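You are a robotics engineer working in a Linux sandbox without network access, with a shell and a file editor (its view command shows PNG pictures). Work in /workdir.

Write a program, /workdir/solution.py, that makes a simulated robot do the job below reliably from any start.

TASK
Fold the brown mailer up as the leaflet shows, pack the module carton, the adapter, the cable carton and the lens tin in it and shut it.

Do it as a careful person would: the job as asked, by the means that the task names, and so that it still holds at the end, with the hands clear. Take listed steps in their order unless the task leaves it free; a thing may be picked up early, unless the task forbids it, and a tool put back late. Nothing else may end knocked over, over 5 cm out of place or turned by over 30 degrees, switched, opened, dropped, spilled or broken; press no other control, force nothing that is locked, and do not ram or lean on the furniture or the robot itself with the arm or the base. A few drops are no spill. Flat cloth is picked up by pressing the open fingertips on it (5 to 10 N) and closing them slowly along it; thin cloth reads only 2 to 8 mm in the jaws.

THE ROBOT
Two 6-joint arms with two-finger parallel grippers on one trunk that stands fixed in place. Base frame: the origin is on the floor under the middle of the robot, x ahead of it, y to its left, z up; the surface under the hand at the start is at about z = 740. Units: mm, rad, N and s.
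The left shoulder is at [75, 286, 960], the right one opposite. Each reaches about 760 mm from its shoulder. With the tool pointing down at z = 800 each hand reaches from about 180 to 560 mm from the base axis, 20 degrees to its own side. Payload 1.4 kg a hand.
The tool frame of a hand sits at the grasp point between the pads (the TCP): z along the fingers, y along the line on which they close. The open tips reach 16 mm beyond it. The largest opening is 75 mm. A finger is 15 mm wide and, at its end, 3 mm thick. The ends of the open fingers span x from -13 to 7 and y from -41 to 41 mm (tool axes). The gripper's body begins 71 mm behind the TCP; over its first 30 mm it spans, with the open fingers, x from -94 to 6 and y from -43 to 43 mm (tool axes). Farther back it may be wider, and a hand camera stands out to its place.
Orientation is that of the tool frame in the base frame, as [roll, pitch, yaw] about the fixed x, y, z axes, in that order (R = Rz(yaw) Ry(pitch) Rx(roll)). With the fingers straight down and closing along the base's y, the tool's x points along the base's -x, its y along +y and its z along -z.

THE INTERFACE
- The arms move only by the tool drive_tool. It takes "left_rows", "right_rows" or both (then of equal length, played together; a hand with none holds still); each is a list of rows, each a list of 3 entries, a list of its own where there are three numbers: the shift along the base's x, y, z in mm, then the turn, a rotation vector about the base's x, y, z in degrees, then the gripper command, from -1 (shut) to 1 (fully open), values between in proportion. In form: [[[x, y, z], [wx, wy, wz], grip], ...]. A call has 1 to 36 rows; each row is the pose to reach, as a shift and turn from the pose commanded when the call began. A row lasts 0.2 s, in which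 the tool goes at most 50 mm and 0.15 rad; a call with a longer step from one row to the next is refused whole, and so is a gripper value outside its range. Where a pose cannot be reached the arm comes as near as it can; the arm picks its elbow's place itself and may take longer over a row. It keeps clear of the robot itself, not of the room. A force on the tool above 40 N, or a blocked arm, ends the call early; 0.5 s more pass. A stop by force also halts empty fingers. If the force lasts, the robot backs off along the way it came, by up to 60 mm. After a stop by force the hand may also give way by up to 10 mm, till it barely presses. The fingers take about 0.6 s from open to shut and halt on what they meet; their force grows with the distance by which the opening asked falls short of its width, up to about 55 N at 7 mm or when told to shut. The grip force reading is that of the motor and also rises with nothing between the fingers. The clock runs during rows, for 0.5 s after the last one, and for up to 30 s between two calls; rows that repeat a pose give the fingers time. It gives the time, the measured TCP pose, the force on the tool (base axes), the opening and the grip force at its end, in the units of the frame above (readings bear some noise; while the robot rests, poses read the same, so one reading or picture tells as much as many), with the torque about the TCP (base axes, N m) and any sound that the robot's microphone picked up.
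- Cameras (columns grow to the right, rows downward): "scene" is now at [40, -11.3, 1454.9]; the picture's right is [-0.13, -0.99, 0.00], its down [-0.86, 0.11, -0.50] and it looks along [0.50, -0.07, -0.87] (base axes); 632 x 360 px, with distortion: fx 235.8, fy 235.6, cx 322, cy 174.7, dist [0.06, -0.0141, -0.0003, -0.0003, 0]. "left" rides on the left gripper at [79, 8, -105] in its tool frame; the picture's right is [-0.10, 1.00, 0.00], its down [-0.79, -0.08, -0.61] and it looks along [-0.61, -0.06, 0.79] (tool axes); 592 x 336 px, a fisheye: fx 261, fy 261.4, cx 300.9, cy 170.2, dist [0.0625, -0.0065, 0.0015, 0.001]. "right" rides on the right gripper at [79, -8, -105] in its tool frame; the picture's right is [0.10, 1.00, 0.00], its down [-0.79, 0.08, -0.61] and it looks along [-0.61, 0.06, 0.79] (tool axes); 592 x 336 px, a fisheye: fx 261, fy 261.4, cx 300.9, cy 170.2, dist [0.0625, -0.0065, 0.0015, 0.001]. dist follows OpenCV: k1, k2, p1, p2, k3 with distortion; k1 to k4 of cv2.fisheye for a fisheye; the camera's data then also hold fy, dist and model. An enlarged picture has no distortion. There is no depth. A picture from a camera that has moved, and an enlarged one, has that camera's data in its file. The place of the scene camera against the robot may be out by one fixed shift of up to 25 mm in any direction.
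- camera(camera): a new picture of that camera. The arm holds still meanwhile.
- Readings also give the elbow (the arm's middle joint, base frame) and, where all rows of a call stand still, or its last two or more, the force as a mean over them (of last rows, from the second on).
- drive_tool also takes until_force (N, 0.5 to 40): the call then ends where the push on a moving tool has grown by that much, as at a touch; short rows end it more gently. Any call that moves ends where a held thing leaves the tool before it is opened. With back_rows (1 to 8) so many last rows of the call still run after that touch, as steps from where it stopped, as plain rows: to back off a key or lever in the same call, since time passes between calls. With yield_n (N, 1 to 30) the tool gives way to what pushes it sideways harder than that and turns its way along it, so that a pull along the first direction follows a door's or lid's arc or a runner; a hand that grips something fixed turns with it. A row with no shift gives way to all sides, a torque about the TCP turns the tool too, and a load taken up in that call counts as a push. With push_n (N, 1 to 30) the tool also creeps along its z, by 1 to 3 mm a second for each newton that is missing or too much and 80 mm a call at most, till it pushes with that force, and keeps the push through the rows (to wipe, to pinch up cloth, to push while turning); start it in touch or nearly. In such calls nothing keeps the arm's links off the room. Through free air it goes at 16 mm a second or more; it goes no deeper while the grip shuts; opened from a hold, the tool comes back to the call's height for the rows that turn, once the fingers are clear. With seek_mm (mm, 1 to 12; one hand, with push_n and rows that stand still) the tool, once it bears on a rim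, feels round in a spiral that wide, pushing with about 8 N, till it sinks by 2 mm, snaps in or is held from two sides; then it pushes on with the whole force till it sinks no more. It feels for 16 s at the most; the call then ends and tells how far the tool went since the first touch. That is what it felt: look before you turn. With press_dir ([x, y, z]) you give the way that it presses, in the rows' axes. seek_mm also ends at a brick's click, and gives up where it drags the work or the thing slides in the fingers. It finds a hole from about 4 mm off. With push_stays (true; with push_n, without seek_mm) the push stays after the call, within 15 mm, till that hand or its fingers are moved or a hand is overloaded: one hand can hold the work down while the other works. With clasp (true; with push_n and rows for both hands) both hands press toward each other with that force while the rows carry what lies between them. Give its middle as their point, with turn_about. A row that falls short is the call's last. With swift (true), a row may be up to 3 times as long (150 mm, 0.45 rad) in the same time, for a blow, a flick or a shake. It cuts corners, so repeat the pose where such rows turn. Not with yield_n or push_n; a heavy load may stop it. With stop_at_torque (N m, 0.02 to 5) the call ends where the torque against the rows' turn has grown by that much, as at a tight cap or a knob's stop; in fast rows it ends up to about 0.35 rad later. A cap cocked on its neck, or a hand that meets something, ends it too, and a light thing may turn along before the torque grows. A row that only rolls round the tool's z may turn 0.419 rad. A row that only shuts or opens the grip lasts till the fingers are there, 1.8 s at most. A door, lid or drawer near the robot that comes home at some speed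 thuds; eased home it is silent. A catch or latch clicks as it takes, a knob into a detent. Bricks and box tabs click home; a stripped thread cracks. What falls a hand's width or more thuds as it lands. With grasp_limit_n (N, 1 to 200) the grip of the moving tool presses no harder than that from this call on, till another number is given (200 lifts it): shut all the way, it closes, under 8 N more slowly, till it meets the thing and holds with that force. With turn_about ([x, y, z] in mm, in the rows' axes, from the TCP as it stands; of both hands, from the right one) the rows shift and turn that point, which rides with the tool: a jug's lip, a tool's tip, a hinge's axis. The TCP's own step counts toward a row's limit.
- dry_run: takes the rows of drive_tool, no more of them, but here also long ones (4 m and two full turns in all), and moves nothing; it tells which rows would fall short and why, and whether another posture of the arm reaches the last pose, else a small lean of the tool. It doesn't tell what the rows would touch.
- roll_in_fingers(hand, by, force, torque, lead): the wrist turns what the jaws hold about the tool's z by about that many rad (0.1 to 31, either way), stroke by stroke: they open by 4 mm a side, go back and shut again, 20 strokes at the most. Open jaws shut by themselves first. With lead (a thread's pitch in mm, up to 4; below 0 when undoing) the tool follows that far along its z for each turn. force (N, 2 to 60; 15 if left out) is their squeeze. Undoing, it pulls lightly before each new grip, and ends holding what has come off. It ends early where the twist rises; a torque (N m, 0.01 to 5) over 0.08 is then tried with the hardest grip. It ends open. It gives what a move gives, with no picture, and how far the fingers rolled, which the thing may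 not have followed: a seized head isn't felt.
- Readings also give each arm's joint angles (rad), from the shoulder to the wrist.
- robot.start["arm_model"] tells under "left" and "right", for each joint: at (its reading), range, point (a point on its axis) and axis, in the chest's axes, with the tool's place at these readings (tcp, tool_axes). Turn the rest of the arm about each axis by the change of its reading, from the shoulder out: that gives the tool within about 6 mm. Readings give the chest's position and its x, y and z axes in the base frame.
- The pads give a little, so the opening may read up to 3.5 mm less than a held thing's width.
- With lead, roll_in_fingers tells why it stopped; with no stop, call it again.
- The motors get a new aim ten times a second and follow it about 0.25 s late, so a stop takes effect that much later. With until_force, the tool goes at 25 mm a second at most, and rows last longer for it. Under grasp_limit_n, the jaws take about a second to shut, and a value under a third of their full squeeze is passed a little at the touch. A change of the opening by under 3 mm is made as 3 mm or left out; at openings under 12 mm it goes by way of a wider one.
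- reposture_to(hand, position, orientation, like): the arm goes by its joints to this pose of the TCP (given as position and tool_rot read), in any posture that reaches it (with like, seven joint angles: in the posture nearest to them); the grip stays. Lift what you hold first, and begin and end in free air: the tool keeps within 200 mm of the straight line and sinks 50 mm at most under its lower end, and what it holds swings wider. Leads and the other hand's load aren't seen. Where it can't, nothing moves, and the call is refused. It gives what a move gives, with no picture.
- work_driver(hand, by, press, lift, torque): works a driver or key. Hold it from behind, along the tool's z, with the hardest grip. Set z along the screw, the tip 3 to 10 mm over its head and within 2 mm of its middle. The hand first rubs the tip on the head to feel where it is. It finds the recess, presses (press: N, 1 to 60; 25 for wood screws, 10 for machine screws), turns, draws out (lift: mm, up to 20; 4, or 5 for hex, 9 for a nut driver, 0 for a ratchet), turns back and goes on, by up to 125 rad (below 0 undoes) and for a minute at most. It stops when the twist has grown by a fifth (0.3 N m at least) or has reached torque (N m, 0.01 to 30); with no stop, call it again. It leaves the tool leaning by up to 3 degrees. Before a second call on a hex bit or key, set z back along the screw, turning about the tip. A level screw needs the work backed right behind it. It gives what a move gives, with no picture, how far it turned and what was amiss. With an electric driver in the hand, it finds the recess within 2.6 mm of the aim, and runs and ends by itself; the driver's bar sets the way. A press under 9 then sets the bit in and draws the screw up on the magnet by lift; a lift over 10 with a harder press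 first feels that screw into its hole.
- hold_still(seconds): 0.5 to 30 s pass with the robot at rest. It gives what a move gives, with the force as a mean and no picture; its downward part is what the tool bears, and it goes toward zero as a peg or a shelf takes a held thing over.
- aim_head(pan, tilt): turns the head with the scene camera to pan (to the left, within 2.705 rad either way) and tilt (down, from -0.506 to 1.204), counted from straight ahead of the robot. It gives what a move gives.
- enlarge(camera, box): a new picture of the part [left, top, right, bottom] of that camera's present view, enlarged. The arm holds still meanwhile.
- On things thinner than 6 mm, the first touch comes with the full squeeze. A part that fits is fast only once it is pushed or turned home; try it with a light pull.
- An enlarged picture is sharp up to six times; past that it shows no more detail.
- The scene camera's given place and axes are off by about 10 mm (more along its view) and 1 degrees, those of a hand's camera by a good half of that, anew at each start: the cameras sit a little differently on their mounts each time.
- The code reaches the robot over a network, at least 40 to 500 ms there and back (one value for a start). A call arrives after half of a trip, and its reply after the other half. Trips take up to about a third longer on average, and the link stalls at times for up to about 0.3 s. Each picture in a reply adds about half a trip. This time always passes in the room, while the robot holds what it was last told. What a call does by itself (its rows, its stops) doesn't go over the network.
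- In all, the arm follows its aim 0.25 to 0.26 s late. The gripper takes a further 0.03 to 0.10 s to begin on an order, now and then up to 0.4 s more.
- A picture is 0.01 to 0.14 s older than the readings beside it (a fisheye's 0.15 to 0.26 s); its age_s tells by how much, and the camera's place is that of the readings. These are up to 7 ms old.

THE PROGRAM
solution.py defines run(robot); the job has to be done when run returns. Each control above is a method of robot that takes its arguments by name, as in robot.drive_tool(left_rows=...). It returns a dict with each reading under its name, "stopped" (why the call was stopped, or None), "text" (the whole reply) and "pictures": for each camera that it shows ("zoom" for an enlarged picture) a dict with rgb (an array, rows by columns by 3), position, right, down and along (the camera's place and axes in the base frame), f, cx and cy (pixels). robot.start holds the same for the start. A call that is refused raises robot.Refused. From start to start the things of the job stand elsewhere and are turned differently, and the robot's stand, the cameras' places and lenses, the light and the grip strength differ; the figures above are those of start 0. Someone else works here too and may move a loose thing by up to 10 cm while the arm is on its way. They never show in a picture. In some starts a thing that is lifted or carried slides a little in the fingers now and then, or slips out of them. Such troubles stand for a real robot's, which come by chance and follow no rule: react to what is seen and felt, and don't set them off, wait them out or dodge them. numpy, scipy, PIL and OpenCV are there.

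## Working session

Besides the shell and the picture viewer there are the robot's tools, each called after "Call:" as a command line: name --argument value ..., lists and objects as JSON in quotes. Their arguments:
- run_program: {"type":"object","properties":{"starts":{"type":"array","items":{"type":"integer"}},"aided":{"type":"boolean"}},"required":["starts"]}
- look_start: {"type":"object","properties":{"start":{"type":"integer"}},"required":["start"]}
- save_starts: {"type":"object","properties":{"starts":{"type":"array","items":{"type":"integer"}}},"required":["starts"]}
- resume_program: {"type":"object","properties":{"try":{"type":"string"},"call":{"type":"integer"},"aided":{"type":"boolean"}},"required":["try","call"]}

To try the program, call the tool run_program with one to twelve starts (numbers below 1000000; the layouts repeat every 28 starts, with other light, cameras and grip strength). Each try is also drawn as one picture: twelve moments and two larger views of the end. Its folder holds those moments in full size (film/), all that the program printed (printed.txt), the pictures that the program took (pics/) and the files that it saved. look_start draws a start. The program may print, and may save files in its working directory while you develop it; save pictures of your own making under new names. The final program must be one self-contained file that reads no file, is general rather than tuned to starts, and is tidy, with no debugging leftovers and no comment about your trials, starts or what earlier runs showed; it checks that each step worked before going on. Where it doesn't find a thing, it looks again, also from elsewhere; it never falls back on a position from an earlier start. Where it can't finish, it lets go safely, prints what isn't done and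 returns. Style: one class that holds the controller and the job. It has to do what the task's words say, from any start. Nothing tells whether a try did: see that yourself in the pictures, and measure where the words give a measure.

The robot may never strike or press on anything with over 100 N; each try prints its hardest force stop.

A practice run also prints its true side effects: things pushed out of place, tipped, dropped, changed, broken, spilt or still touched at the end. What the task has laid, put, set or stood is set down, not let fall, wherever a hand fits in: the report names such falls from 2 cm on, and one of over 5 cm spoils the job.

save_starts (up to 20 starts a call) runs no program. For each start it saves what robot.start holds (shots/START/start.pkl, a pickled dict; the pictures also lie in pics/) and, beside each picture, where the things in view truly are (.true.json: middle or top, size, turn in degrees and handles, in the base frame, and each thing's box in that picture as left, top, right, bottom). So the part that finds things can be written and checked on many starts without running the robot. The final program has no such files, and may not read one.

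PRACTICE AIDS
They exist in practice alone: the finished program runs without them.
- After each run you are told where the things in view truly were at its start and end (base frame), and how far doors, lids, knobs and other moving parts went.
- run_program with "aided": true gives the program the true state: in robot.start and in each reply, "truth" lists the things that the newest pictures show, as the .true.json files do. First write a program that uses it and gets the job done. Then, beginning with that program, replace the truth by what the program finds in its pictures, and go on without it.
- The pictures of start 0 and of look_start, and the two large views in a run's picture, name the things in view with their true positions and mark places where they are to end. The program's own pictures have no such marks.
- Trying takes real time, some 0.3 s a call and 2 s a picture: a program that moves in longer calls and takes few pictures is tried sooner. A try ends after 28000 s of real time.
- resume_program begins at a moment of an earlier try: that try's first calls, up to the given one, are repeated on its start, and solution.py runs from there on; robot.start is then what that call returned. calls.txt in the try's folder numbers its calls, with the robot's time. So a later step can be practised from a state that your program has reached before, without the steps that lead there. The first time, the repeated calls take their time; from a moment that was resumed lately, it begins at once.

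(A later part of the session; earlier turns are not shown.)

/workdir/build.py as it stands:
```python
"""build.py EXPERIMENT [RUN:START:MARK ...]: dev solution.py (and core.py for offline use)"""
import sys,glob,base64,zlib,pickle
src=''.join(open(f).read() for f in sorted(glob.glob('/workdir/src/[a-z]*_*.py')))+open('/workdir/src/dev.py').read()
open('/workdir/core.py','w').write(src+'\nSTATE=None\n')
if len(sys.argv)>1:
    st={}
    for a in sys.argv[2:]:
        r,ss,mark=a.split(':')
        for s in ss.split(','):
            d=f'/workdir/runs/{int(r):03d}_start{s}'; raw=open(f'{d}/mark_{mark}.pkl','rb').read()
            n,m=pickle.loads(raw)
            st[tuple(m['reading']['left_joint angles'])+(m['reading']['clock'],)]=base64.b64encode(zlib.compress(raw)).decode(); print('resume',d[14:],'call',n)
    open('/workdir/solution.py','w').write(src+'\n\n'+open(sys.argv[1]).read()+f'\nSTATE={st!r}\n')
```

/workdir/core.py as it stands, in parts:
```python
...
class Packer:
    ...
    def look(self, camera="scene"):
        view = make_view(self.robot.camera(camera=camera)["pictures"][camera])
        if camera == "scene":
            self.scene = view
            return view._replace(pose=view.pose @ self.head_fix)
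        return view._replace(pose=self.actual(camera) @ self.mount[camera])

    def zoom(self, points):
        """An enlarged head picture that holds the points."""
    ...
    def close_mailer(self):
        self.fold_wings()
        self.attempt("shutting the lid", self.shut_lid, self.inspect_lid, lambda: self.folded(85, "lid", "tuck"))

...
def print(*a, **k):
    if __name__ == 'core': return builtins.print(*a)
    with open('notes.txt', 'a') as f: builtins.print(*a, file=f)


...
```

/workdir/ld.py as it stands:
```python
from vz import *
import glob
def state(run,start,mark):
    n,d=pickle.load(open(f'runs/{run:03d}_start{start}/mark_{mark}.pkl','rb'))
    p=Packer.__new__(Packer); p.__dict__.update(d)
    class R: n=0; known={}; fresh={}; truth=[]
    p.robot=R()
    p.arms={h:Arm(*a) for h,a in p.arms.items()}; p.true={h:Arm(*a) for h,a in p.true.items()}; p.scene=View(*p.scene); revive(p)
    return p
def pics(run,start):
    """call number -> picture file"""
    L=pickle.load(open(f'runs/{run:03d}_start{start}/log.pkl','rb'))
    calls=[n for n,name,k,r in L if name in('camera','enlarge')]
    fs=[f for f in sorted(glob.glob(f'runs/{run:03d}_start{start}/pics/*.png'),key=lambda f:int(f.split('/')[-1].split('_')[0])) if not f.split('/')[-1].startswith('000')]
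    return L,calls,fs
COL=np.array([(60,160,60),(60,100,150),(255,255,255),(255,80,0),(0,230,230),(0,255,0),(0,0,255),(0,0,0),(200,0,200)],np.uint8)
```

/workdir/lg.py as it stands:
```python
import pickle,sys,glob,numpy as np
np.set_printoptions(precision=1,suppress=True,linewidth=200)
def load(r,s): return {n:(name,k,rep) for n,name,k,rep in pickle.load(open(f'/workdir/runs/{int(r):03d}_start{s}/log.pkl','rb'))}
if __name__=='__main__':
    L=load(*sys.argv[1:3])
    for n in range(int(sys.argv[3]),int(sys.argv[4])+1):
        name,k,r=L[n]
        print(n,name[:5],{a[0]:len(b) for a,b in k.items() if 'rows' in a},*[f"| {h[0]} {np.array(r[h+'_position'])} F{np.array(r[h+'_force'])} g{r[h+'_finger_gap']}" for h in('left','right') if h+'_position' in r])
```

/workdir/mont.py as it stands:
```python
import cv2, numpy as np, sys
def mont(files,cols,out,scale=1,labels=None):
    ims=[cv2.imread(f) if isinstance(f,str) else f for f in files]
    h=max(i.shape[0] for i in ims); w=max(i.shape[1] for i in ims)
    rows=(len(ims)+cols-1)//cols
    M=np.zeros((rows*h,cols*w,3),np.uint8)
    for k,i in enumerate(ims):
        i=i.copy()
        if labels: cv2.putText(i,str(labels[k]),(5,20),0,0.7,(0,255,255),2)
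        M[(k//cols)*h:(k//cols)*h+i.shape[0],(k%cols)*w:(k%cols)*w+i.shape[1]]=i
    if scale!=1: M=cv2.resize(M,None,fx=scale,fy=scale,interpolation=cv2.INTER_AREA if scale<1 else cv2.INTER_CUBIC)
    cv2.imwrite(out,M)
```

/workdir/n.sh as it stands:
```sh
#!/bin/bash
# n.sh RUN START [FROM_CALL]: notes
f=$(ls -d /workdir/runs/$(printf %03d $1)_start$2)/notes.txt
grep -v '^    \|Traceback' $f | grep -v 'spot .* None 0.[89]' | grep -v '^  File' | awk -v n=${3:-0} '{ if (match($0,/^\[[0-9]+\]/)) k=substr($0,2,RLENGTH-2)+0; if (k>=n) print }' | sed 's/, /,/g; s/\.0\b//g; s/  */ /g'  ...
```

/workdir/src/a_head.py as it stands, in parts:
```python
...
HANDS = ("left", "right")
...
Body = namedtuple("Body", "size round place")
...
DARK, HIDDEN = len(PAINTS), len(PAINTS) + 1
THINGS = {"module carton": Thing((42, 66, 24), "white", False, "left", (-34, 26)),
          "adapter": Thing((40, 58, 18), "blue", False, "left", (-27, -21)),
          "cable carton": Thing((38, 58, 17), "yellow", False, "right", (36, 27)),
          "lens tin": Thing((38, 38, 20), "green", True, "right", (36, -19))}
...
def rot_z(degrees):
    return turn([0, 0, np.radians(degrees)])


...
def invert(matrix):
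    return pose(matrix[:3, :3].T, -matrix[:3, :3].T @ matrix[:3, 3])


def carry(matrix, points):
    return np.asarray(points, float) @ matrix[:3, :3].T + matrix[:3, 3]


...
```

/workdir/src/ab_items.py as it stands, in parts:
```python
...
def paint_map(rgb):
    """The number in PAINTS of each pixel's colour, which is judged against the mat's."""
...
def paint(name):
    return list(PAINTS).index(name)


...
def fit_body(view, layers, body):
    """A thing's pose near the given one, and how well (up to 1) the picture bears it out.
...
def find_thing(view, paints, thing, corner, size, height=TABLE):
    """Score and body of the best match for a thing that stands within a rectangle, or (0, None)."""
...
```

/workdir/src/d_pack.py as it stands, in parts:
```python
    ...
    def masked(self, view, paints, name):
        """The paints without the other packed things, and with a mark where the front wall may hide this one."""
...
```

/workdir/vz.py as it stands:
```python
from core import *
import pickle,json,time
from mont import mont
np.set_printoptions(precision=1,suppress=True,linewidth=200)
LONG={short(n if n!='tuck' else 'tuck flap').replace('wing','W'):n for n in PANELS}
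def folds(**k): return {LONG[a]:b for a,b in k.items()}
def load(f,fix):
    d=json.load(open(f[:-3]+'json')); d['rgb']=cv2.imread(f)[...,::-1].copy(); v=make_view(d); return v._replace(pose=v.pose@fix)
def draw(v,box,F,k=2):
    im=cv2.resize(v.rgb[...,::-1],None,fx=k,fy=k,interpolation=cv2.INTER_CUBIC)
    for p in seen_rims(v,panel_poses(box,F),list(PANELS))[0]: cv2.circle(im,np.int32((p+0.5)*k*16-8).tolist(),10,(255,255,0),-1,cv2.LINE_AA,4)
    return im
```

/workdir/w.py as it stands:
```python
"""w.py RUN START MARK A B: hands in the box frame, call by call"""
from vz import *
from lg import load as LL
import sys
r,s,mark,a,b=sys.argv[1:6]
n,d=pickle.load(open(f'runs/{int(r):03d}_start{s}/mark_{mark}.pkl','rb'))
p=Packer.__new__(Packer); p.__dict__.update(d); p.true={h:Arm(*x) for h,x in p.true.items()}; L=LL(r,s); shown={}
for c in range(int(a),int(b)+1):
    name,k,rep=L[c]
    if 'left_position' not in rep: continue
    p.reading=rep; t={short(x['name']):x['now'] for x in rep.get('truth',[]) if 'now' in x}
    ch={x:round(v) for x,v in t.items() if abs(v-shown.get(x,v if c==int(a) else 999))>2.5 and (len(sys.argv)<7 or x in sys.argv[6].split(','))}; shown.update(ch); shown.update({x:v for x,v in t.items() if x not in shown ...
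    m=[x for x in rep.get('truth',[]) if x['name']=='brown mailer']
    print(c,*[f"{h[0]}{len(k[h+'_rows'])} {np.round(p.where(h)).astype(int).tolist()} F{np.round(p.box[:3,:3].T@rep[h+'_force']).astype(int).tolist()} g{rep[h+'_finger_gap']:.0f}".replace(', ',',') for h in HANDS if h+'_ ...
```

```bash
cd /workdir && for d in runs/077_start*; do echo "== ${d##*start}: $(grep -E 'near:|both|entered|raised|pressed [0-9]+:|side view|lid catches' $d/notes.txt | sed -E 's/^\[[0-9]+\] //; s/box\[[^]]*\] [-0-9]+ t[0-9]+//; s/r at\[[^]]*\] err\[[^]]*\]//; s/ \| //; s/  */ /g; s/(lT|rT|lI|rI|lO|rO|F|B|lbe|rbe|lfe|rfe)=[0-9]+ ?//g' | tr '\n' ';')"; done | cut -c1-520
```

```text
== 15: near: K=94 L=34 lW=97 rW=100 F[-1,1,4];both 46: K=111 L=42 F[8,-7,5];both 56: K=114 L=52 F[-2,-1,6];both 64: K=116 L=60 F[0,-3,5];both 74: K=106 L=72 F[1,-4,1];entered 74: F[1,-4,1];raised 76: K=102 F[2,-3,3];pressed 94: K=88 L=92 F[2,-3,6];side view 90 100;
== 16: near: K=94 L=35 lW=97 rW=100 F[1,-1,4];both 46: K=112 L=43 F[-2,0,6];both 54: K=116 L=51 F[1,-2,2];both 62: L=58 F[-3,0,4];both 70: K=114 L=67 F[1,0,2];entered 70: F[1,0,2];raised 77: K=102 L=73 F[3,-2,3];pressed 94: K=88 L=91 F[2,-3,8];side view 90 100;
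== 17: near: K=96 L=36 lW=98 rW=100 F[4,-4,2];both 42: K=116 F[3,-2,4];both 48: L=42 F[0,-3,14];both 56: L=52 F[-1,-5,20];both 59: L=55 F[1,-7,24];entered 74: L=72 F[1,-1,10];raised 68: K=102 L=70 F[-2,0,0];pressed 71: F[1,-4,4];side view 63 100;raised 76: K=96 L=83 F[0,2,2];pressed 93: K=88 L=91 F[1,-3,7];side view 90 100;
== 18: near: K=93 L=36 lW=98 rW=99 F[1,-1,4];both 47: K=113 L=43 F[0,-3,2];both 54: K=116 L=50 F[-1,0,4];both 61: L=56 F[-1,0,5];both 67: L=62 F[-1,0,7];entered 74: K=112 L=70 F[3,-5,6];raised 82: K=99 L=79 F[3,-1,3];pressed 95: K=88 L=91 F[2,-3,8];side view 90 100;
== 19: 
== 20: near: K=93 L=34 lW=96 rW=100 F[5,-5,4];both 46: K=113 L=43 F[0,-1,4];both 53: K=116 L=50 F[-2,0,4];both 62: L=58 F[-3,1,4];both 70: K=107 L=69 F[0,-1,1];entered 70: F[0,-1,1];raised 72: K=103 F[2,-2,3];pressed 94: K=88 L=91 F[2,-3,6];side view 90 100;
== 22: near: K=92 L=34 lW=94 rW=100 F[0,-2,3];both 46: K=113 L=42 F[1,-1,6];both 56: L=53 F[-1,0,7];both 66: K=109 L=66 F[1,-3,-1];both 71: K=107 L=70 F[3,-6,2];entered 71: F[3,-6,2];raised 71: K=102 F[6,-7,2];pressed 95: K=88 L=92 F[2,-3,7];side view 90 100;
== 23: near: K=80 L=46 lW=99 rW=99 F[1,-3,4];both 46: K=107 L=49 F[3,-2,3];both 55: K=115 L=54 F[1,-3,1];both 62: L=61 F[7,-5,4];both 71: K=106 L=72 F[-3,-3,0];entered 71: F[-3,-3,0];raised 70: K=102 L=69 F[5,-5,1];pressed 94: K=88 L=92 F[2,-3,6];side view 90 100;
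== 25: near: K=93 L=35 lW=97 rW=100 F[0,0,5];both 47: K=110 L=44 F[1,-4,3];both 53: K=115 L=50 F[2,-3,5];both 61: K=116 L=58 F[-2,-1,5];both 70: K=101 L=74 F[1,-1,-1];entered 70: F[1,-1,-1];raised 75: F[3,-2,2];pressed 94: K=88 L=92 F[2,-2,6];side view 90 100;
== 26: near: K=94 L=36 lW=94 rW=99 F[3,-2,2];both 48: K=112 L=45 F[-2,-1,4];both 55: K=116 L=52 F[4,-2,4];both 62: L=58 F[-1,0,6];both 72: K=111 L=70 F[1,-3,1];entered 72: F[1,-3,1];raised 76: K=102 L=73 F[2,-3,3];pressed 94: K=88 L=91 F[2,-4,6];side view 90 100;
== 27: 
== 3: near: K=93 L=35 lW=95 rW=99 F[-1,0,4];both 47: K=113 L=44 F[1,-1,3];both 53: K=116 L=51 F[-4,2,5];both 61: L=58 F[-2,0,5];both 70: K=112 L=68 F[8,-6,2];entered 70: F[8,-6,2];raised 80: K=100 L=77 F[5,-5,2];pressed 94: K=88 L=91 F[2,-4,7];side view 90 100;
```

```bash
cd /workdir && cat > x.py <<'P'
def experiment(p):
    tell=p.tell
    def t(label='',hands=HANDS,pic=False):
        tell(label,hands)
        if label.startswith('both'):
            p.zoom(carry(p.box, [(-110, -60, 0), (110, -60, 0), (-110, 60, 130), (110, 60, 130)])); p.look('left'); p.look('right')
    p.tell=t
    p.close_mailer()
P
python3 build.py x.py 77:17:folding_the_right_wing
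```

```text
resume 077_start17 call 469
```

Call:
resume_program --try "077_start17" --call 469 --aided true

```text
start 17: the program ran to its end; ended at 1002 s after 0 calls; force stops 0; side effects: none; picture: runs/078_start17/film.png
truly, at the start (base frame, mm): brown mailer middle [451.0, -11.0, 741.0], turned -107.0 degrees; module carton middle [643.0, 140.0, 752.0], turned -127.0 degrees; brown mailer inside top [454.0, -12.0, 743.0], turned -107.0 degrees; adapter middle [482.0, 271.0, 749.0], turned 36.0 degrees; cable carton middle [568.0, -377.0, 748.0], turned -177.0 degrees; lens tin middle [453.0, -361.0, 750.0], turned 60.0 degrees; brown mailer right wall top middle [404.0, -164.0, 741.0], turned to 0.0 degrees (shut 90.0, open 0.0); brown mailer right inner wall middle [395.0, -195.0, 741.0], turned to 0.0 degrees (shut 90.0, open 0.0); brown mailer right outer wall middle [414.0, -133.0, 741.0], turned to -0.0 degrees (shut 90.0, open 0.0); brown mailer right front ear middle [335.0, -101.0, 741.0], turned to -0.0 degrees (shut 90.0, open 0.0); brown mailer left front ear middle [405.0, 128.0, 741.0], turned to -0.0 degrees (shut 90.0, open 0.0); brown mailer front wall middle [369.0, 14.0, 741.0], turned to 0.0 degrees (shut 90.0, open 0.0); brown mailer right back ear middle [496.0, -150.0, 741.0], turned to 0.0 degrees (shut 90.0, open 0.0); brown mailer left outer wall middle [488.0, 111.0, 741.0], turned to -0.0 degrees (shut 90.0, open 0.0); brown mailer left wall top middle [497.0, 142.0, 741.0], turned to 0.0 degrees (shut 90.0, open 0.0); brown mailer left inner wall middle [507.0, 172.0, 741.0], turned to 0.0 degrees (shut 90.0, open 0.0)
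truly, at the end (base frame, mm): brown mailer middle [364.0, 1.0, 741.0], turned -88.0 degrees; module carton middle [387.0, 39.0, 755.0], turned -177.0 degrees; brown mailer inside top [368.0, 1.0, 743.0], turned -88.0 degrees; adapter middle [337.0, 30.0, 752.0], turned -178.0 degrees; cable carton middle [393.0, -35.0, 751.0], turned 2.0 degrees; lens tin middle [344.0, -38.0, 753.0], turned 69.0 degrees; power lead middle [405.0, 407.0, 742.0]; power lead middle [405.0, 502.0, 742.0]; power plug middle [519.0, 432.0, 746.0], turned -90.0 degrees; power plug middle [519.0, 383.0, 746.0], turned -90.0 degrees; power plug middle [519.0, 478.0, 746.0], turned -90.0 degrees; brown mailer right wall top middle [368.0, -95.0, 800.0], turned to 82.2 degrees (shut 90.0, open 0.0); brown mailer right lid wing middle [406.0, -81.0, 856.0], turned to 99.8 degrees (shut 90.0, open 0.0); brown mailer right front ear middle [336.0, -96.0, 769.0], turned to 89.5 degrees (shut 90.0, open 0.0); power plug middle [519.0, 527.0, 746.0], turned -90.0 degrees; brown mailer right outer wall middle [368.0, -98.0, 771.0], turned to 89.6 degrees (shut 90.0, open 0.0)
truly, parts that move: brown mailer right wall top turns from 90 (shut) to 0 (open) degrees: 0 at the start, 0 to 113 on the way, 82.2 at the end; brown mailer right inner wall turns from 90 (shut) to 0 (open) degrees: 0 at the start, -1.5 to 109.6 on the way, 97 at the end; brown mailer right outer wall turns from 90 (shut) to 0 (open) degrees: -0 at the start, -0.1 to 90.4 on the way, 89.6 at the end; brown mailer right front ear turns from 90 (shut) to 0 (open) degrees: -0 at the start, -16 to 146.9 on the way, 89.5 at the end; brown mailer left front ear turns from 90 (shut) to 0 (open) degrees: -0 at the start, -16 to 147.1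 on the way, 89.5 at the end; brown mailer front wall turns from 90 (shut) to 0 (open) degrees: 0 at the start, -0.4 to 142.1 on the way, 89.5 at the end; brown mailer right back ear turns from 90 (shut) to 0 (open) degrees: 0 at the start, -30 to 157.5 on the way, 89.5 at the end; brown mailer left outer wall turns from 90 (shut) to 0 (open) degrees: -0 at the start, -0 to 90.5 on the way, 89.5 at the end
469 close_mailer fold_wings attempt mark AttributeError: Can't get local object 'experiment.<locals>.t'
real time 0 cpu 2
```

```bash
cd /workdir && sed -i 's/    p.tell=t/    p.tell=t; p.mark=lambda n:None/' x.py && python3 build.py x.py 77:17:folding_the_right_wing
```

```text
resume 077_start17 call 469
```

Call:
resume_program --try "077_start17" --call 469 --aided true

```text
start 17: the program ran to its end; ended at 1110 s after 64 calls; force stops 0; side effects: none; picture: runs/079_start17/film.png
truly, at the start (base frame, mm): brown mailer middle [451.0, -11.0, 741.0], turned -107.0 degrees; module carton middle [643.0, 140.0, 752.0], turned -127.0 degrees; brown mailer inside top [454.0, -12.0, 743.0], turned -107.0 degrees; adapter middle [482.0, 271.0, 749.0], turned 36.0 degrees; cable carton middle [568.0, -377.0, 748.0], turned -177.0 degrees; lens tin middle [453.0, -361.0, 750.0], turned 60.0 degrees; brown mailer right wall top middle [404.0, -164.0, 741.0], turned to 0.0 degrees (shut 90.0, open 0.0); brown mailer right inner wall middle [395.0, -195.0, 741.0], turned to 0.0 degrees (shut 90.0, open 0.0); brown mailer right outer wall middle [414.0, -133.0, 741.0], turned to -0.0 degrees (shut 90.0, open 0.0); brown mailer right front ear middle [335.0, -101.0, 741.0], turned to -0.0 degrees (shut 90.0, open 0.0); brown mailer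 left front ear middle [405.0, 128.0, 741.0], turned to -0.0 degrees (shut 90.0, open 0.0); brown mailer front wall middle [369.0, 14.0, 741.0], turned to 0.0 degrees (shut 90.0, open 0.0); brown mailer right back ear middle [496.0, -150.0, 741.0], turned to 0.0 degrees (shut 90.0, open 0.0); brown mailer left outer wall middle [488.0, 111.0, 741.0], turned to -0.0 degrees (shut 90.0, open 0.0); brown mailer left wall top middle [497.0, 142.0, 741.0], turned to 0.0 degrees (shut 90.0, open 0.0); brown mailer left inner wall middle [507.0, 172.0, 741.0], turned to 0.0 degrees (shut 90.0, open 0.0)
truly, at the end (base frame, mm): brown mailer middle [365.0, -2.0, 741.0], turned -87.0 degrees; adapter middle [338.0, 28.0, 752.0], turned -178.0 degrees; cable carton middle [394.0, -38.0, 751.0], turned 2.0 degrees; lens tin middle [345.0, -41.0, 753.0], turned 69.0 degrees; power lead middle [405.0, 407.0, 742.0]; power lead middle [405.0, 502.0, 742.0]; power plug middle [519.0, 432.0, 746.0], turned -90.0 degrees; power plug middle [519.0, 383.0, 746.0], turned -90.0 degrees; brown mailer right wall top middle [369.0, -97.0, 800.0], turned to 82.5 degrees (shut 90.0, open 0.0); power plug middle [519.0, 478.0, 746.0], turned -90.0 degrees; brown mailer right front ear middle [337.0, -99.0, 769.0], turned to 89.5 degrees (shut 90.0, open 0.0); brown mailer right outer wall middle [369.0, -101.0, 771.0], turned to 89.6 degrees (shut 90.0, open 0.0); power plug middle [519.0, 527.0, 746.0], turned -90.0 degrees; brown mailer left wall top middle [360.0, 93.0, 800.0], turned to 89.1 degrees (shut 90.0, open 0.0); brown mailer right inner wall middle [369.0, -93.0, 772.0], turned to 96.7 degrees (shut 90.0, open 0.0); brown mailer right lid wing middle [369.0, -85.0, 776.0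], turned to 99.6 degrees (shut 90.0, open 0.0)
truly, parts that move: brown mailer right wall top turns from 90 (shut) to 0 (open) degrees: 0 at the start, 0 to 82.5 on the way, 82.5 at the end; brown mailer right inner wall turns from 90 (shut) to 0 (open) degrees: 0 at the start, 0 to 97 on the way, 96.7 at the end; brown mailer right outer wall turns from 90 (shut) to 0 (open) degrees: -0 at the start, -0 to 89.6 on the way, 89.6 at the end; brown mailer right front ear turns from 90 (shut) to 0 (open) degrees: -0 at the start, -0 to 89.5 on the way, 89.5 at the end; brown mailer left front ear turns from 90 (shut) to 0 (open) degrees: -0 at the start, -0 to 90.1 on the way, 89.5 at the end; brown mailer front wall turns from 90 (shut) to 0 (open) degrees: 0 at the start, 0 to 89.6 on the way, 89.6 at the end; brown mailer right back ear turns from 90 (shut) to 0 (open) degrees: 0 at the start, 0 to 0 on the way, 0 at the end; brown mailer left outer wall turns from 90 (shut) to 0 (open) degrees: -0 at the start, -0 to 90.5 on the way, 89.5 at the end
real time 93 cpu 8
```

```bash
cd /workdir && ./n.sh 79 17 | head -30; ls runs/079_start17/pics | grep png | tr '\n' ' '
```

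```text
[486] inspect 831 [363.44,-8.73] -88.37 L=5/1 K=45/48
[496] near: K=97 L=34 lW=98 rW=100 box[364,0,741] -87 t0 | r at[11,-10,129] err[0,6,3] F[2,-2,4]
[501] both 46: K=116 L=42 | r at[10,-13,99] err[0,2,0] F[2,-3,4]
[505] both 55: L=51 | r at[10,-18,90] err[0,0,0] F[-2,0,6]
[514] both 64: K=112 L=66 box[364,-1,741] -87 t0 | r at[10,-24,80] err[0,-3,-1] F[2,-6,1]
[518] both 68: K=113 L=68 | r at[12,-23,75] err[2,0,0] F[2,-3,4]
[522] entered 69: K=112 | r at[11,-25,75] err[1,0,3] F[2,-5,6]
[523] raised 70: K=102 | r at[10,-26,79] err[0,3,2] F[5,-5,3]
[525] pressed 93: K=88 L=92 | r at[10,-30,60] err[0,4,-4] F[2,-4,6]
[530] inspect 1093 [363.01,-11.01] -88.14 L=98/92 K=110/88
[532] side view 90 100
525_zoom.png 541_scene.png 542_zoom.png 558_zoom.png 559_left.png 560_right.png 562_zoom.png 563_left.png 564_right.png 571_zoom.png 572_left.png 573_right.png 575_zoom.png 576_left.png 577_right.png 586_scene.png 587_zoom.png 589_right.png 
```

```bash
cd /workdir && python3 -c "
import mont
d='runs/079_start17/pics/'
mont.mont([d+x for x in ['558_zoom.png','559_left.png','560_right.png','562_zoom.png']],2,'tmp/m.png')"; python3 w.py 77 17 folding_the_right_wing 493 515 L K lW rW rT rI lT lI B 2>&1 | cut -c1-200 | head -30
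```

```text
493 r6 [10,-13,127] F[4,-4,2] g62  y-87 t0 
494 r6 [9,-13,103] F[6,-7,2] g53 L=40 y-87 t0 
495 r2 [10,-13,101] F[-2,0,4] g53  y-87 t0 
496 r2 [10,-9,98] F[0,-2,4] g56  y-87 t0 
497 r2 [9,-11,100] F[0,1,4] g55  y-87 t0 
498 r2 [9,-11,102] F[3,-2,4] g55 L=36 y-87 t0 
499 r4 [9,-15,97] F[-1,0,7] g54 L=41 y-87 t0 
500 r2 [11,-14,96] F[0,-1,10] g54  y-87 t0 
501 r2 [11,-14,96] F[-2,-1,11] g54  y-87 t0 
502 r2 [10,-14,96] F[0,-3,13] g54  y-87 t0 
503 r2 [11,-14,96] F[0,-3,14] g54  y-87 t0 
504 r4 [11,-18,87] F[0,-3,9] g53 L=49 y-87 t0 
505 r2 [11,-17,88] F[3,-6,14] g53  y-87 t0 
506 r2 [11,-16,87] F[-1,-4,16] g53  y-87 t0 
507 r2 [11,-16,87] F[-1,-5,18] g53  y-87 t0 
508 r2 [12,-16,86] F[-1,-5,20] g53 L=52 y-87 t0 
509 r4 [11,-16,84] F[2,-5,21] g53  y-87 t0 
510 r2 [11,-16,84] F[4,-5,21] g53  y-87 t0 
511 r2 [12,-16,83] F[1,-5,23] g53  y-87 t0 
512 r2 [12,-16,83] F[1,-5,24] g53  y-87 t0 
513 r2 [12,-16,83] F[1,-7,24] g53 L=55 y-87 t0 
514 r4 [11,-26,71] F[1,-1,10] g44 L=72 y-87 t0 
515 r5 [6,-24,81] F[-2,0,0] g50  y-87 t0 
```

View /workdir/tmp/m.png

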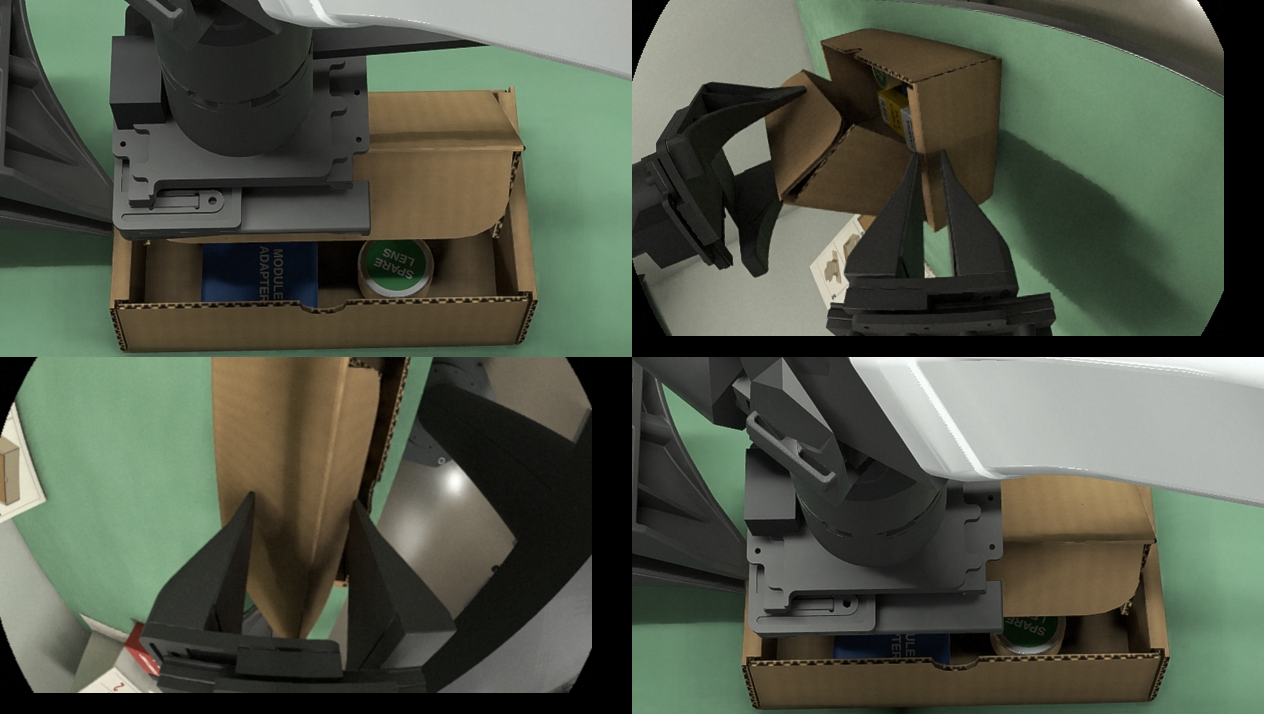

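```bash
cd /workdir && for d in runs/07[27]_start*; do echo "${d##*/}: $(grep -E 'SOUND|caged:|squeeze|seat' $d/notes.txt | sed -E 's/^\[[0-9]+\] //; s/box\[[^]]*\] [-0-9]+ t[0-9]+//; s/\| [lr] at.*//; s/  */ /g; s/(lO|rO|F|B|L|K|lbe|rbe|lfe|rfe)=-?[0-9]+ ?//g; s/SOUND.*click.*/CLICK/' | tr '\n' ';')"; done | cut -c1-260; grep -h SOUND runs/07[27]*/notes.txt | sed -E 's/^\[[0-9]+\] //' | sort | uniq -c | sort -rn | head
```

```text
072_start0: 
072_start10: caged: lI=97 lT=73 ;squeeze 13.3 15.5: lI=106 lT=74 ;CLICK;seat: lI=96 lT=83 ;caged: rI=98 rT=73 ;squeeze 13.3 16.0: rI=106 rT=74 ;CLICK;seat: rI=95 rT=85 ;
072_start11: caged: lI=96 lT=74 ;squeeze 12.2 16.6: lI=106 lT=74 ;CLICK;seat: lI=98 lT=81 ;caged: rI=97 rT=74 ;CLICK;squeeze 12.7 17.9: ;seat: ;
072_start12: caged: lI=99 lT=73 ;squeeze 12.7 19.3: lI=106 lT=74 ;CLICK;seat: lI=96 lT=84 ;caged: rI=98 rT=74 ;squeeze 12.2 16.1: rI=106 rT=74 ;CLICK;seat: rI=96 rT=85 ;
072_start14: caged: lI=109 lT=69 ;squeeze 12.6 18.3: lI=106 lT=74 ;CLICK;seat: lI=96 lT=83 ;caged: rI=99 rT=73 ;squeeze 13.0 12.8: rI=104 rT=76 ;CLICK;seat: rI=95 rT=84 ;
072_start2: caged: lI=96 lT=75 ;squeeze 12.5 19.9: lI=105 lT=75 ;CLICK;seat: lI=95 lT=84 ;caged: rI=110 rT=69 ;CLICK;squeeze 12.6 18.9: rI=101 rT=80 ;seat: rI=98 rT=82 ;
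072_start3: 
072_start6: caged: lI=99 lT=73 ;squeeze 12.9 18.9: lI=106 lT=74 ;CLICK;seat: lI=99 lT=80 ;caged: rI=98 rT=73 ;squeeze 12.6 17.5: rI=105 rT=75 ;CLICK;seat: rI=98 rT=81 ;
072_start8: caged: lI=97 lT=74 ;squeeze 12.7 19.1: lI=105 lT=75 ;CLICK;seat: lI=98 lT=82 ;
072_start9: caged: lI=100 lT=72 ;squeeze 12.5 17.3: lI=105 lT=75 ;CLICK;seat: lI=99 lT=80 ;caged: rI=96 rT=75 ;squeeze 13.0 16.5: rI=105 rT=75 ;CLICK;seat: rI=97 rT=82 ;
077_start15: caged: lI=100 lT=73 ;squeeze 12.6 18.6: lI=106 lT=74 ;CLICK;seat: lI=99 lT=80 ;caged: rI=98 rT=74 ;squeeze 12.6 15.9: rI=106 rT=74 ;CLICK;seat: rI=97 rT=82 ;
077_start16: caged: lI=99 lT=73 ;CLICK;squeeze 13.0 20.2: ;seat: lI=99 lT=81 ;caged: rI=98 rT=74 ;squeeze 12.4 16.9: rI=105 rT=75 ;CLICK;seat: rI=99 rT=80 ;
077_start17: caged: lI=96 lT=75 ;CLICK;squeeze 12.8 20.4: ;seat: lI=94 lT=85 ;caged: rI=97 rT=74 ;squeeze 12.8 15.9: rI=105 rT=75 ;CLICK;seat: rI=97 rT=82 ;
077_start18: caged: lI=97 lT=73 ;squeeze 13.0 19.4: lI=103 lT=77 ;CLICK;seat: lI=94 lT=85 ;caged: rI=97 rT=74 ;squeeze 13.0 15.2: rI=104 rT=77 ;CLICK;seat: rI=91 rT=88 ;
077_start19: caged: lI=97 lT=74 ;squeeze 12.5 18.9: lI=107 lT=73 ;CLICK;seat: lI=99 lT=81 ;caged: rI=97 rT=75 ;squeeze 12.8 15.9: rI=106 rT=74 ;CLICK;seat: rI=96 rT=83 ;
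077_start20: caged: lI=98 lT=74 ;squeeze 12.4 19.9: lI=107 lT=73 ;CLICK;seat: lI=96 lT=84 ;caged: rI=100 rT=73 ;CLICK;squeeze 12.8 16.0: rI=101 rT=80 ;seat: rI=98 rT=81 ;
077_start22: caged: lI=98 lT=74 ;squeeze 12.8 16.0: lI=107 lT=73 ;CLICK;seat: lI=98 lT=81 ;CLICK;caged: rI=97 rT=82 ;squeeze 12.4 19.8: rT=84 ;seat: rI=95 ;
077_start23: caged: lI=99 lT=73 ;squeeze 12.7 17.8: lI=102 lT=78 ;CLICK;seat: lI=99 lT=80 lW=-2 ;caged: rI=65 rT=96 ;squeeze 29.2 15.9: rI=75 rT=88 ;CLICK;seat: rI=98 rT=81 ;
077_start25: CLICK;caged: lI=98 lT=82 ;squeeze 12.2 17.9: lT=83 ;seat: lI=94 lT=86 ;caged: rI=100 rT=72 ;CLICK;squeeze 13.1 19.8: rI=98 ;seat: rI=95 rT=85 ;
077_start26: caged: lI=95 lT=75 ;squeeze 12.6 16.5: lI=107 lT=73 ;CLICK;seat: lI=96 lT=83 ;caged: rI=97 rT=74 ;squeeze 12.6 13.2: rI=104 rT=77 ;CLICK;seat: rI=96 rT=83 ;
077_start27: caged: lI=99 lT=73 ;CLICK;squeeze 12.6 17.8: ;seat: lI=97 ;caged: rI=99 rT=73 ;squeeze 12.9 17.8: rI=107 rT=74 ;CLICK;seat: rI=96 rT=84 ;
077_start3: caged: lI=100 lT=73 ;squeeze 12.4 18.3: lI=105 lT=75 ;CLICK;seat: lI=98 lT=81 ;caged: rI=97 rT=74 ;squeeze 12.9 20.3: rI=106 rT=74 ;CLICK;seat: rI=95 rT=84 ;
     39 SOUND heard: click, click
```

```bash
cd /workdir && for d in runs/07[27]_start*; do echo "${d##*/}: $(grep -E 'packed\?' $d/notes.txt | head -5 | sed -E 's/^\[[0-9]+\] packed\? //; s/(module|cable) carton/\1/; s/lens //; s/\.[0-9]+//g; s/, /,/g' | tr '\n' ';')"; done | cut -c1-200; python3 - <<'P'
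import pickle,glob,collections
c=collections.Counter()
for d in sorted(glob.glob('runs/07[27]_start*')):
    try: L=pickle.load(open(d+'/log.pkl','rb'))
    except: continue
    for n,name,k,r in L:
        if r.get('stopped') and 'left the tool' in r['stopped']: c[d[5:]]+=1; print(d[5:],n,r['stopped'][:60],r['left_finger_gap'],r['right_finger_gap'])
P
```

```text
072_start0: 
072_start10: module [-38,26,1] 90;adapter [-30,-28,1] 89;cable [41,28,1] -88;tin [38,-27,1] 90;
072_start11: module [-38,24,1] 88;adapter [-346,83,-1] -169;adapter [-31,-26,1] -91;cable [38,26,1] 90;tin [39,-22,1] 99;
072_start12: module [-29,24,1] -89;adapter [-28,-27,1] -89;cable [350,87,-1] 169;cable [304,20,-1] 169;cable [34,26,1] 91;
072_start14: module [-32,24,1] -90;adapter [-28,-27,1] -90;cable [39,25,1] 89;tin [37,-24,1] 94;
072_start2: module [-29,25,1] 89;adapter [-29,-28,1] 92;cable [40,23,1] 91;tin [39,-22,-1] 87;
072_start3: 
072_start6: module [-33,25,1] 89;adapter [-29,-25,1] 88;cable [438,37,-1] 66;cable [33,26,1] 90;tin [38,-24,1] 74;
072_start8: 
072_start9: module [-36,26,1] 91;adapter [-318,65,-1] 95;adapter [-30,-25,1] 90;cable [38,26,1] 90;tin [39,-24,1] 88;
077_start15: module [-32,23,1] -90;adapter [-289,162,-1] 93;adapter [-29,-24,1] -90;cable [35,26,1] 89;tin [37,-23,1] 100;
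077_start16: module [-38,27,1] 91;adapter [-30,-22,1] 90;cable [33,23,1] 90;tin [40,-23,1] 89;
077_start17: module [-37,25,1] 90;adapter [-30,-25,1] 89;cable [383,193,-1] 92;cable [36,28,1] 88;tin [38,-25,1] 104;
077_start18: module [-35,26,1] 88;adapter [-29,-28,1] -90;cable [38,23,1] 90;tin [40,-37,-1] 76;tin [37,-38,-1] 68;
077_start19: module [-37,25,1] 89;adapter [-30,-25,1] 90;cable [353,93,-1] 83;cable [36,25,1] 91;tin [37,-37,-1] 74;
077_start20: module [-36,25,1] 92;adapter [-29,-23,1] 91;cable [35,23,1] 91;tin [39,-27,1] 92;
077_start22: module [-33,25,1] 90;adapter [-30,-23,1] -90;cable [35,23,1] 89;tin [39,-25,1] 100;
077_start23: module [-34,24,1] 88;adapter [-166,223,-1] 136;adapter [-29,-24,1] 88;cable [275,172,-1] -177;cable [37,29,1] 90;
077_start25: module [-33,23,1] 89;adapter [-32,-25,1] 88;cable [35,22,1] 89;tin [39,-23,1] 89;
077_start26: module [-33,24,1] 89;adapter [-330,123,-1] -173;adapter [-29,-23,1] 90;cable [39,27,1] 90;tin [37,-24,1] 87;
077_start27: module [-33,25,1] -88;adapter [-306,239,-1] -149;adapter [-307,239,-1] -149;adapter [-308,241,-1] -149;adapter [-307,239,-1] -149;
077_start3: module [-421,74,-1] -158;module [-36,27,1] 90;adapter [-30,-23,1] 90;cable [34,23,1] 90;tin [37,-22,1] 98;
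072_start10 284 stopped in row 4 (left hand): the held thing left the tool;  12.6 0.0
072_start10 329 stopped in row 4 (right hand): the held thing left the tool; 0.0 27.5
072_start10 331 stopped in row 4 (right hand): the held thing left the tool; 0.0 18.7
072_start10 498 stopped in row 4 (right hand): the held thing left the tool; 10.9 44.5
072_start11 242 stopped in row 4 (left hand): the held thing left the tool;  26.3 0.0
072_start11 288 stopped in row 4 (right hand): the held thing left the tool; 0.0 35.4
072_start11 292 stopped in row 4 (right hand): the held thing left the tool; 0.0 11.1
072_start12 258 stopped in row 4 (left hand): the held thing left the tool;  26.3 0.0
072_start12 260 stopped in row 4 (left hand): the held thing left the tool;  18.1 0.0
072_start12 262 stopped in row 4 (left hand): the held thing left the tool;  12.5 0.0
072_start12 302 stopped in row 6 (right hand): the held thing left the tool; 0.0 40.4
072_start12 307 stopped in row 4 (right hand): the held thing left the tool; 0.0 17.2
072_start12 309 stopped in row 4 (right hand): the held thing left the tool; 0.0 12.3
072_start14 291 stopped in row 4 (left hand): the held thing left the tool;  25.6 0.0
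072_start14 293 stopped in row 4 (left hand): the held thing left the tool;  18.7 0.0
072_start14 337 stopped in row 4 (right hand): the held thing left the tool; 0.0 26.6
072_start14 502 stopped in row 2 (right hand): the held thing left the tool; 11.2 52.2
072_start14 504 stopped in row 4 (right hand): the held thing left the tool; 11.2 44.6
072_start2 301 stopped in row 4 (right hand): the held thing left the tool; 0.0 25.1
072_start2 303 stopped in row 4 (right hand): the held thing left the tool; 0.0 19.0
072_start6 257 stopped in row 4 (left hand): the held thing left the tool;  27.0 0.0
072_start6 259 stopped in row 4 (left hand): the held thing left the tool;  17.8 0.0
072_start6 261 stopped in row 4 (left hand): the held thing left the tool;  12.2 0.0
072_start6 298 stopped in row 4 (right hand): the held thing left the tool; 0.0 25.2
072_start6 301 stopped in row 4 (right hand): the held thing left the tool; 0.0 12.6
072_start8 276 stopped in row 4 (right hand): the held thing left the tool; 0.0 26.8
072_start9 238 stopped in row 4 (left hand): the held thing left the tool;  25.5 0.0
072_start9 240 stopped in row 4 (left hand): the held thing left the tool;  17.8 0.0
072_start9 282 stopped in row 6 (right hand): the held thing left the tool; 0.0 38.5
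072_start9 286 stopped in row 4 (right hand): the held thing left the tool; 0.0 25.5
077_start15 264 stopped in row 4 (left hand): the held thing left the tool;  25.2 0.0
077_start15 266 stopped in row 4 (left hand): the held thing left the tool;  17.6 0.0
077_start15 304 stopped in row 4 (right hand): the held thing left the tool; 0.0 25.8
077_start15 306 stopped in row 4 (right hand): the held thing left the tool; 0.0 18.7
077_start15 505 stopped in row 4 (right hand): the held thing left the tool; 10.9 46.2
077_start16 265 stopped in row 4 (left hand): the held thing left the tool;  25.9 0.0
077_start16 267 stopped in row 4 (left hand): the held thing left the tool;  18.4 0.0
077_start16 269 stopped in row 4 (left hand): the held thing left the tool;  11.1 0.0
077_start16 309 stopped in row 6 (right hand): the held thing left the tool; 0.0 40.4
077_start16 314 stopped in row 4 (right hand): the held thing left the tool; 0.0 18.6
077_start16 316 stopped in row 4 (right hand): the held thing left the tool; 0.0 12.5
077_start17 264 stopped in row 4 (left hand): the held thing left the tool;  26.8 0.0
077_start17 267 stopped in row 4 (left hand): the held thing left the tool;  12.0 0.0
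077_start17 315 stopped in row 4 (right hand): the held thing left the tool; 0.0 25.2
077_start17 318 stopped in row 4 (right hand): the held thing left the tool; 0.0 12.4
077_start18 242 stopped in row 4 (left hand): the held thing left the tool;  26.7 0.0
077_start18 281 stopped in row 6 (right hand): the held thing left the tool; 0.0 37.8
077_start18 482 stopped in row 4 (right hand): the held thing left the tool; 10.8 45.9
077_start19 269 stopped in row 4 (left hand): the held thing left the tool;  25.0 0.0
077_start19 271 stopped in row 4 (left hand): the held thing left the tool;  18.6 0.0
077_start19 273 stopped in row 4 (left hand): the held thing left the tool;  12.5 0.0
077_start19 334 stopped in row 6 (right hand): the held thing left the tool; 0.0 38.1
077_start19 338 stopped in row 4 (right hand): the held thing left the tool; 0.0 27.8
077_start19 340 stopped in row 4 (right hand): the held thing left the tool; 0.0 18.6
077_start20 301 stopped in row 4 (left hand): the held thing left the tool;  24.8 0.0
077_start20 303 stopped in row 4 (left hand): the held thing left the tool;  18.3 0.0
077_start20 346 stopped in row 4 (right hand): the held thing left the tool; 0.0 16.9
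077_start20 348 stopped in row 4 (right hand): the held thing left the tool; 0.0 11.2
077_start20 520 stopped in row 4 (right hand): the held thing left the tool; 10.9 45.8
077_start22 242 stopped in row 4 (left hand): the held thing left the tool;  18.1 0.0
077_start22 244 stopped in row 4 (left hand): the held thing left the tool;  12.4 0.0
077_start22 288 stopped in row 4 (right hand): the held thing left the tool; 0.0 35.7
077_start22 291 stopped in row 4 (right hand): the held thing left the tool; 0.0 18.9
077_start22 465 stopped in row 3 (right hand): the held thing left the tool; 10.9 50.4
077_start22 466 stopped in row 3 (right hand): the held thing left the tool; 10.9 50.4
077_start22 468 stopped in row 4 (right hand): the held thing left the tool; 10.9 44.9
077_start23 227 stopped in row 4 (left hand): the held thing left the tool;  25.4 0.0
077_start23 229 stopped in row 4 (left hand): the held thing left the tool;  18.0 0.0
077_start23 232 stopped in row 1 (left hand): the held thing left the tool;  11.8 0.0
077_start25 237 stopped in row 4 (left hand): the held thing left the tool;  27.8 0.0
077_start25 239 stopped in row 4 (left hand): the held thing left the tool;  18.4 0.0
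077_start25 285 stopped in row 4 (right hand): the held thing left the tool; 0.0 25.1
077_start25 287 stopped in row 4 (right hand): the held thing left the tool; 0.0 17.7
077_start25 289 stopped in row 4 (right hand): the held thing left the tool; 0.0 13.1
077_start25 458 stopped in row 4 (right hand): the held thing left the tool; 11.0 37.5
077_start26 251 stopped in row 4 (left hand): the held thing left the tool;  12.6 0.0
077_start26 289 stopped in row 4 (right hand): the held thing left the tool; 0.0 26.9
077_start26 482 stopped in row 4 (right hand): the held thing left the tool; 11.1 44.5
077_start27 219 stopped in row 4 (left hand): the held thing left the tool;  26.3 0.0
077_start27 221 stopped in row 4 (left hand): the held thing left the tool;  18.1 0.0
077_start27 223 stopped in row 3 (left hand): the held thing left the tool;  12.6 0.0
077_start27 267 stopped in row 4 (right hand): the held thing left the tool; 0.0 18.5
077_start27 269 stopped in row 4 (right hand): the held thing left the tool; 0.0 12.6
077_start3 323 stopped in row 4 (left hand): the held thing left the tool;  25.3 0.0
077_start3 325 stopped in row 4 (left hand): the held thing left the tool;  18.2 0.0
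077_start3 327 stopped in row 4 (left hand): the held thing left the tool;  12.2 0.0
077_start3 365 stopped in row 6 (right hand): the held thing left the tool; 0.0 39.6
077_start3 369 stopped in row 4 (right hand): the held thing left the tool; 0.0 26.7
077_start3 372 stopped in row 4 (right hand): the held thing left the tool; 0.0 12.4
077_start3 563 stopped in row 4 (right hand): the held thing left the tool; 11.0 45.5
```

```bash
cd /workdir && cat > rg.py <<'P'
from ld import *
import os,sys
from multiprocessing import Pool
def one(d):
    run,start=int(d[5:8]),int(d.split('start')[1]); out=[]
    try: L,calls,fs=pics(run,start)
    except Exception: return ''
    for name,th in THINGS.items():
        mk='packing_the_'+name.replace(' ','_')
        if not os.path.exists(f'{d}/mark_{mk}.pkl'): continue
        n=pickle.load(open(f'{d}/mark_{mk}.pkl','rb'))[0]; p=state(run,start,mk); p.packed.remove(name)
        f=fs[max(i for i,c in enumerate(calls) if c<=n)]
        v=load(f,p.head_fix); m=p.masked(v,paint_map(v.rgb),name)
        mid=carry(p.box,(*th.berth,1.5))
        s,b=find_thing(v,m,th,mid[:2]-45,(90,90),mid[2])
        tr=[x for nn,_,_,r in L if nn<=n for x in r.get('truth',[]) if x['name']==name][-1]; bx=[x for nn,_,_,r in L if nn<=n for x in r.get('truth',[]) if x['name']=='brown mailer'][-1]
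        rel=rot_z(-bx['yaw'])@(np.array(tr['centre'])-bx['centre'])
        own = np.float32(m == paint(th.paint)); grey = np.isin(m, (paint("white"), DARK, HIDDEN)); ground = np.isin(m, (paint("mat"), paint("card"), HIDDEN))
        layers=np.float32(np.dstack([np.maximum(own, 0.9 * grey), own, ground])); w,l,t=th.size
        alt=[fit_body(v,layers,Body(np.array(z),False,b.place))[0] for z in ((t,l,w),(t,w,l))]
        out.append(f"{name[:3]} {s:.2f}/{alt[0]:.2f}/{alt[1]:.2f} {np.round((carry(invert(p.box),b.place[:3,3])-rel)[:2]).astype(int).tolist()}".replace(', ',','))
    return d[5:]+' '+' | '.join(out)
with Pool(4) as P: print('\n'.join(x for x in P.map(one,sorted(glob.glob('runs/07[27]_start*'))) if '|' in x))
P
python3 build.py; python3 rg.py
```

```text
072_start10 mod 0.65/0.56/0.60 [1,0] | ada 0.94/0.93/0.79 [1,-1] | cab 0.64/0.55/0.48 [1,0] | len 0.92/0.80/0.80 [0,-2]
072_start11 mod 0.64/0.56/0.61 [0,1] | ada 0.94/0.94/0.79 [0,-1] | cab 0.65/0.55/0.48 [0,0] | len 0.92/0.78/0.78 [0,-1]
072_start12 mod 0.66/0.67/0.66 [1,0] | ada 0.94/0.94/0.79 [0,0] | cab 0.65/0.57/0.51 [0,0] | len 0.90/0.78/0.78 [0,-3]
072_start14 mod 0.65/0.58/0.61 [0,1] | ada 0.93/0.95/0.80 [0,-2] | cab 0.64/0.58/0.67 [0,-1] | len 0.92/0.79/0.79 [-1,-3]
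072_start2 mod 0.65/0.58/0.66 [0,1] | ada 0.91/0.92/0.78 [0,-1] | cab 0.69/0.68/0.52 [1,-1] | len 0.92/0.80/0.80 [-1,-2]
072_start6 mod 0.65/0.58/0.65 [1,0] | ada 0.94/0.95/0.79 [0,-2] | cab 0.60/0.54/0.53 [-1,-1] | len 0.92/0.80/0.80 [-1,-2]
072_start9 mod 0.64/0.55/0.64 [1,1] | ada 0.94/0.94/0.79 [0,-3] | cab 0.64/0.53/0.51 [0,0] | len 0.91/0.78/0.78 [-1,-3]
077_start15 mod 0.65/0.68/0.50 [1,-1] | ada 0.93/0.92/0.75 [0,4] | cab 0.64/0.53/0.52 [1,0] | len 0.91/0.75/0.75 [0,-2]
077_start16 mod 0.66/0.57/0.66 [0,1] | ada 0.94/0.92/0.76 [1,0] | cab 0.71/0.68/0.48 [0,-1] | len 0.91/0.75/0.75 [0,-1]
077_start17 mod 0.66/0.57/0.55 [0,1] | ada 0.93/0.93/0.75 [1,-1] | cab 0.64/0.58/0.47 [1,0] | len 0.92/0.76/0.76 [0,-3]
077_start18 mod 0.65/0.56/0.57 [1,2] | ada 0.93/0.93/0.77 [0,0] | cab 0.80/0.67/0.53 [0,-1] | len 0.91/0.77/0.77 [0,-2]
077_start19 mod 0.65/0.56/0.61 [1,1] | ada 0.93/0.94/0.78 [0,0] | cab 0.65/0.56/0.51 [0,0]
077_start20 mod 0.65/0.58/0.63 [-1,0] | ada 0.93/0.91/0.78 [0,3] | cab 0.70/0.67/0.52 [0,-2] | len 0.93/0.80/0.80 [-1,-2]
077_start22 mod 0.65/0.57/0.65 [0,1] | ada 0.94/0.95/0.79 [0,-1] | cab 0.69/0.68/0.48 [-1,-1] | len 0.92/0.80/0.80 [0,-1]
077_start23 mod 0.65/0.56/0.49 [1,1] | ada 0.94/0.88/0.73 [1,2] | cab 0.64/0.54/0.51 [0,1] | len 0.91/0.77/0.77 [0,0]
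077_start25 mod 0.66/0.69/0.50 [0,0] | ada 0.94/0.93/0.76 [0,1] | cab 0.88/0.60/0.50 [0,-1] | len 0.89/0.74/0.74 [0,-2]
077_start26 mod 0.64/0.57/0.60 [0,0] | ada 0.94/0.95/0.77 [0,-1] | cab 0.64/0.57/0.55 [0,-1] | len 0.93/0.79/0.79 [-1,-3]
077_start3 mod 0.64/0.55/0.63 [1,1] | ada 0.93/0.93/0.77 [0,1] | cab 0.72/0.70/0.52 [1,-1] | len 0.89/0.79/0.79 [-1,-2]
```

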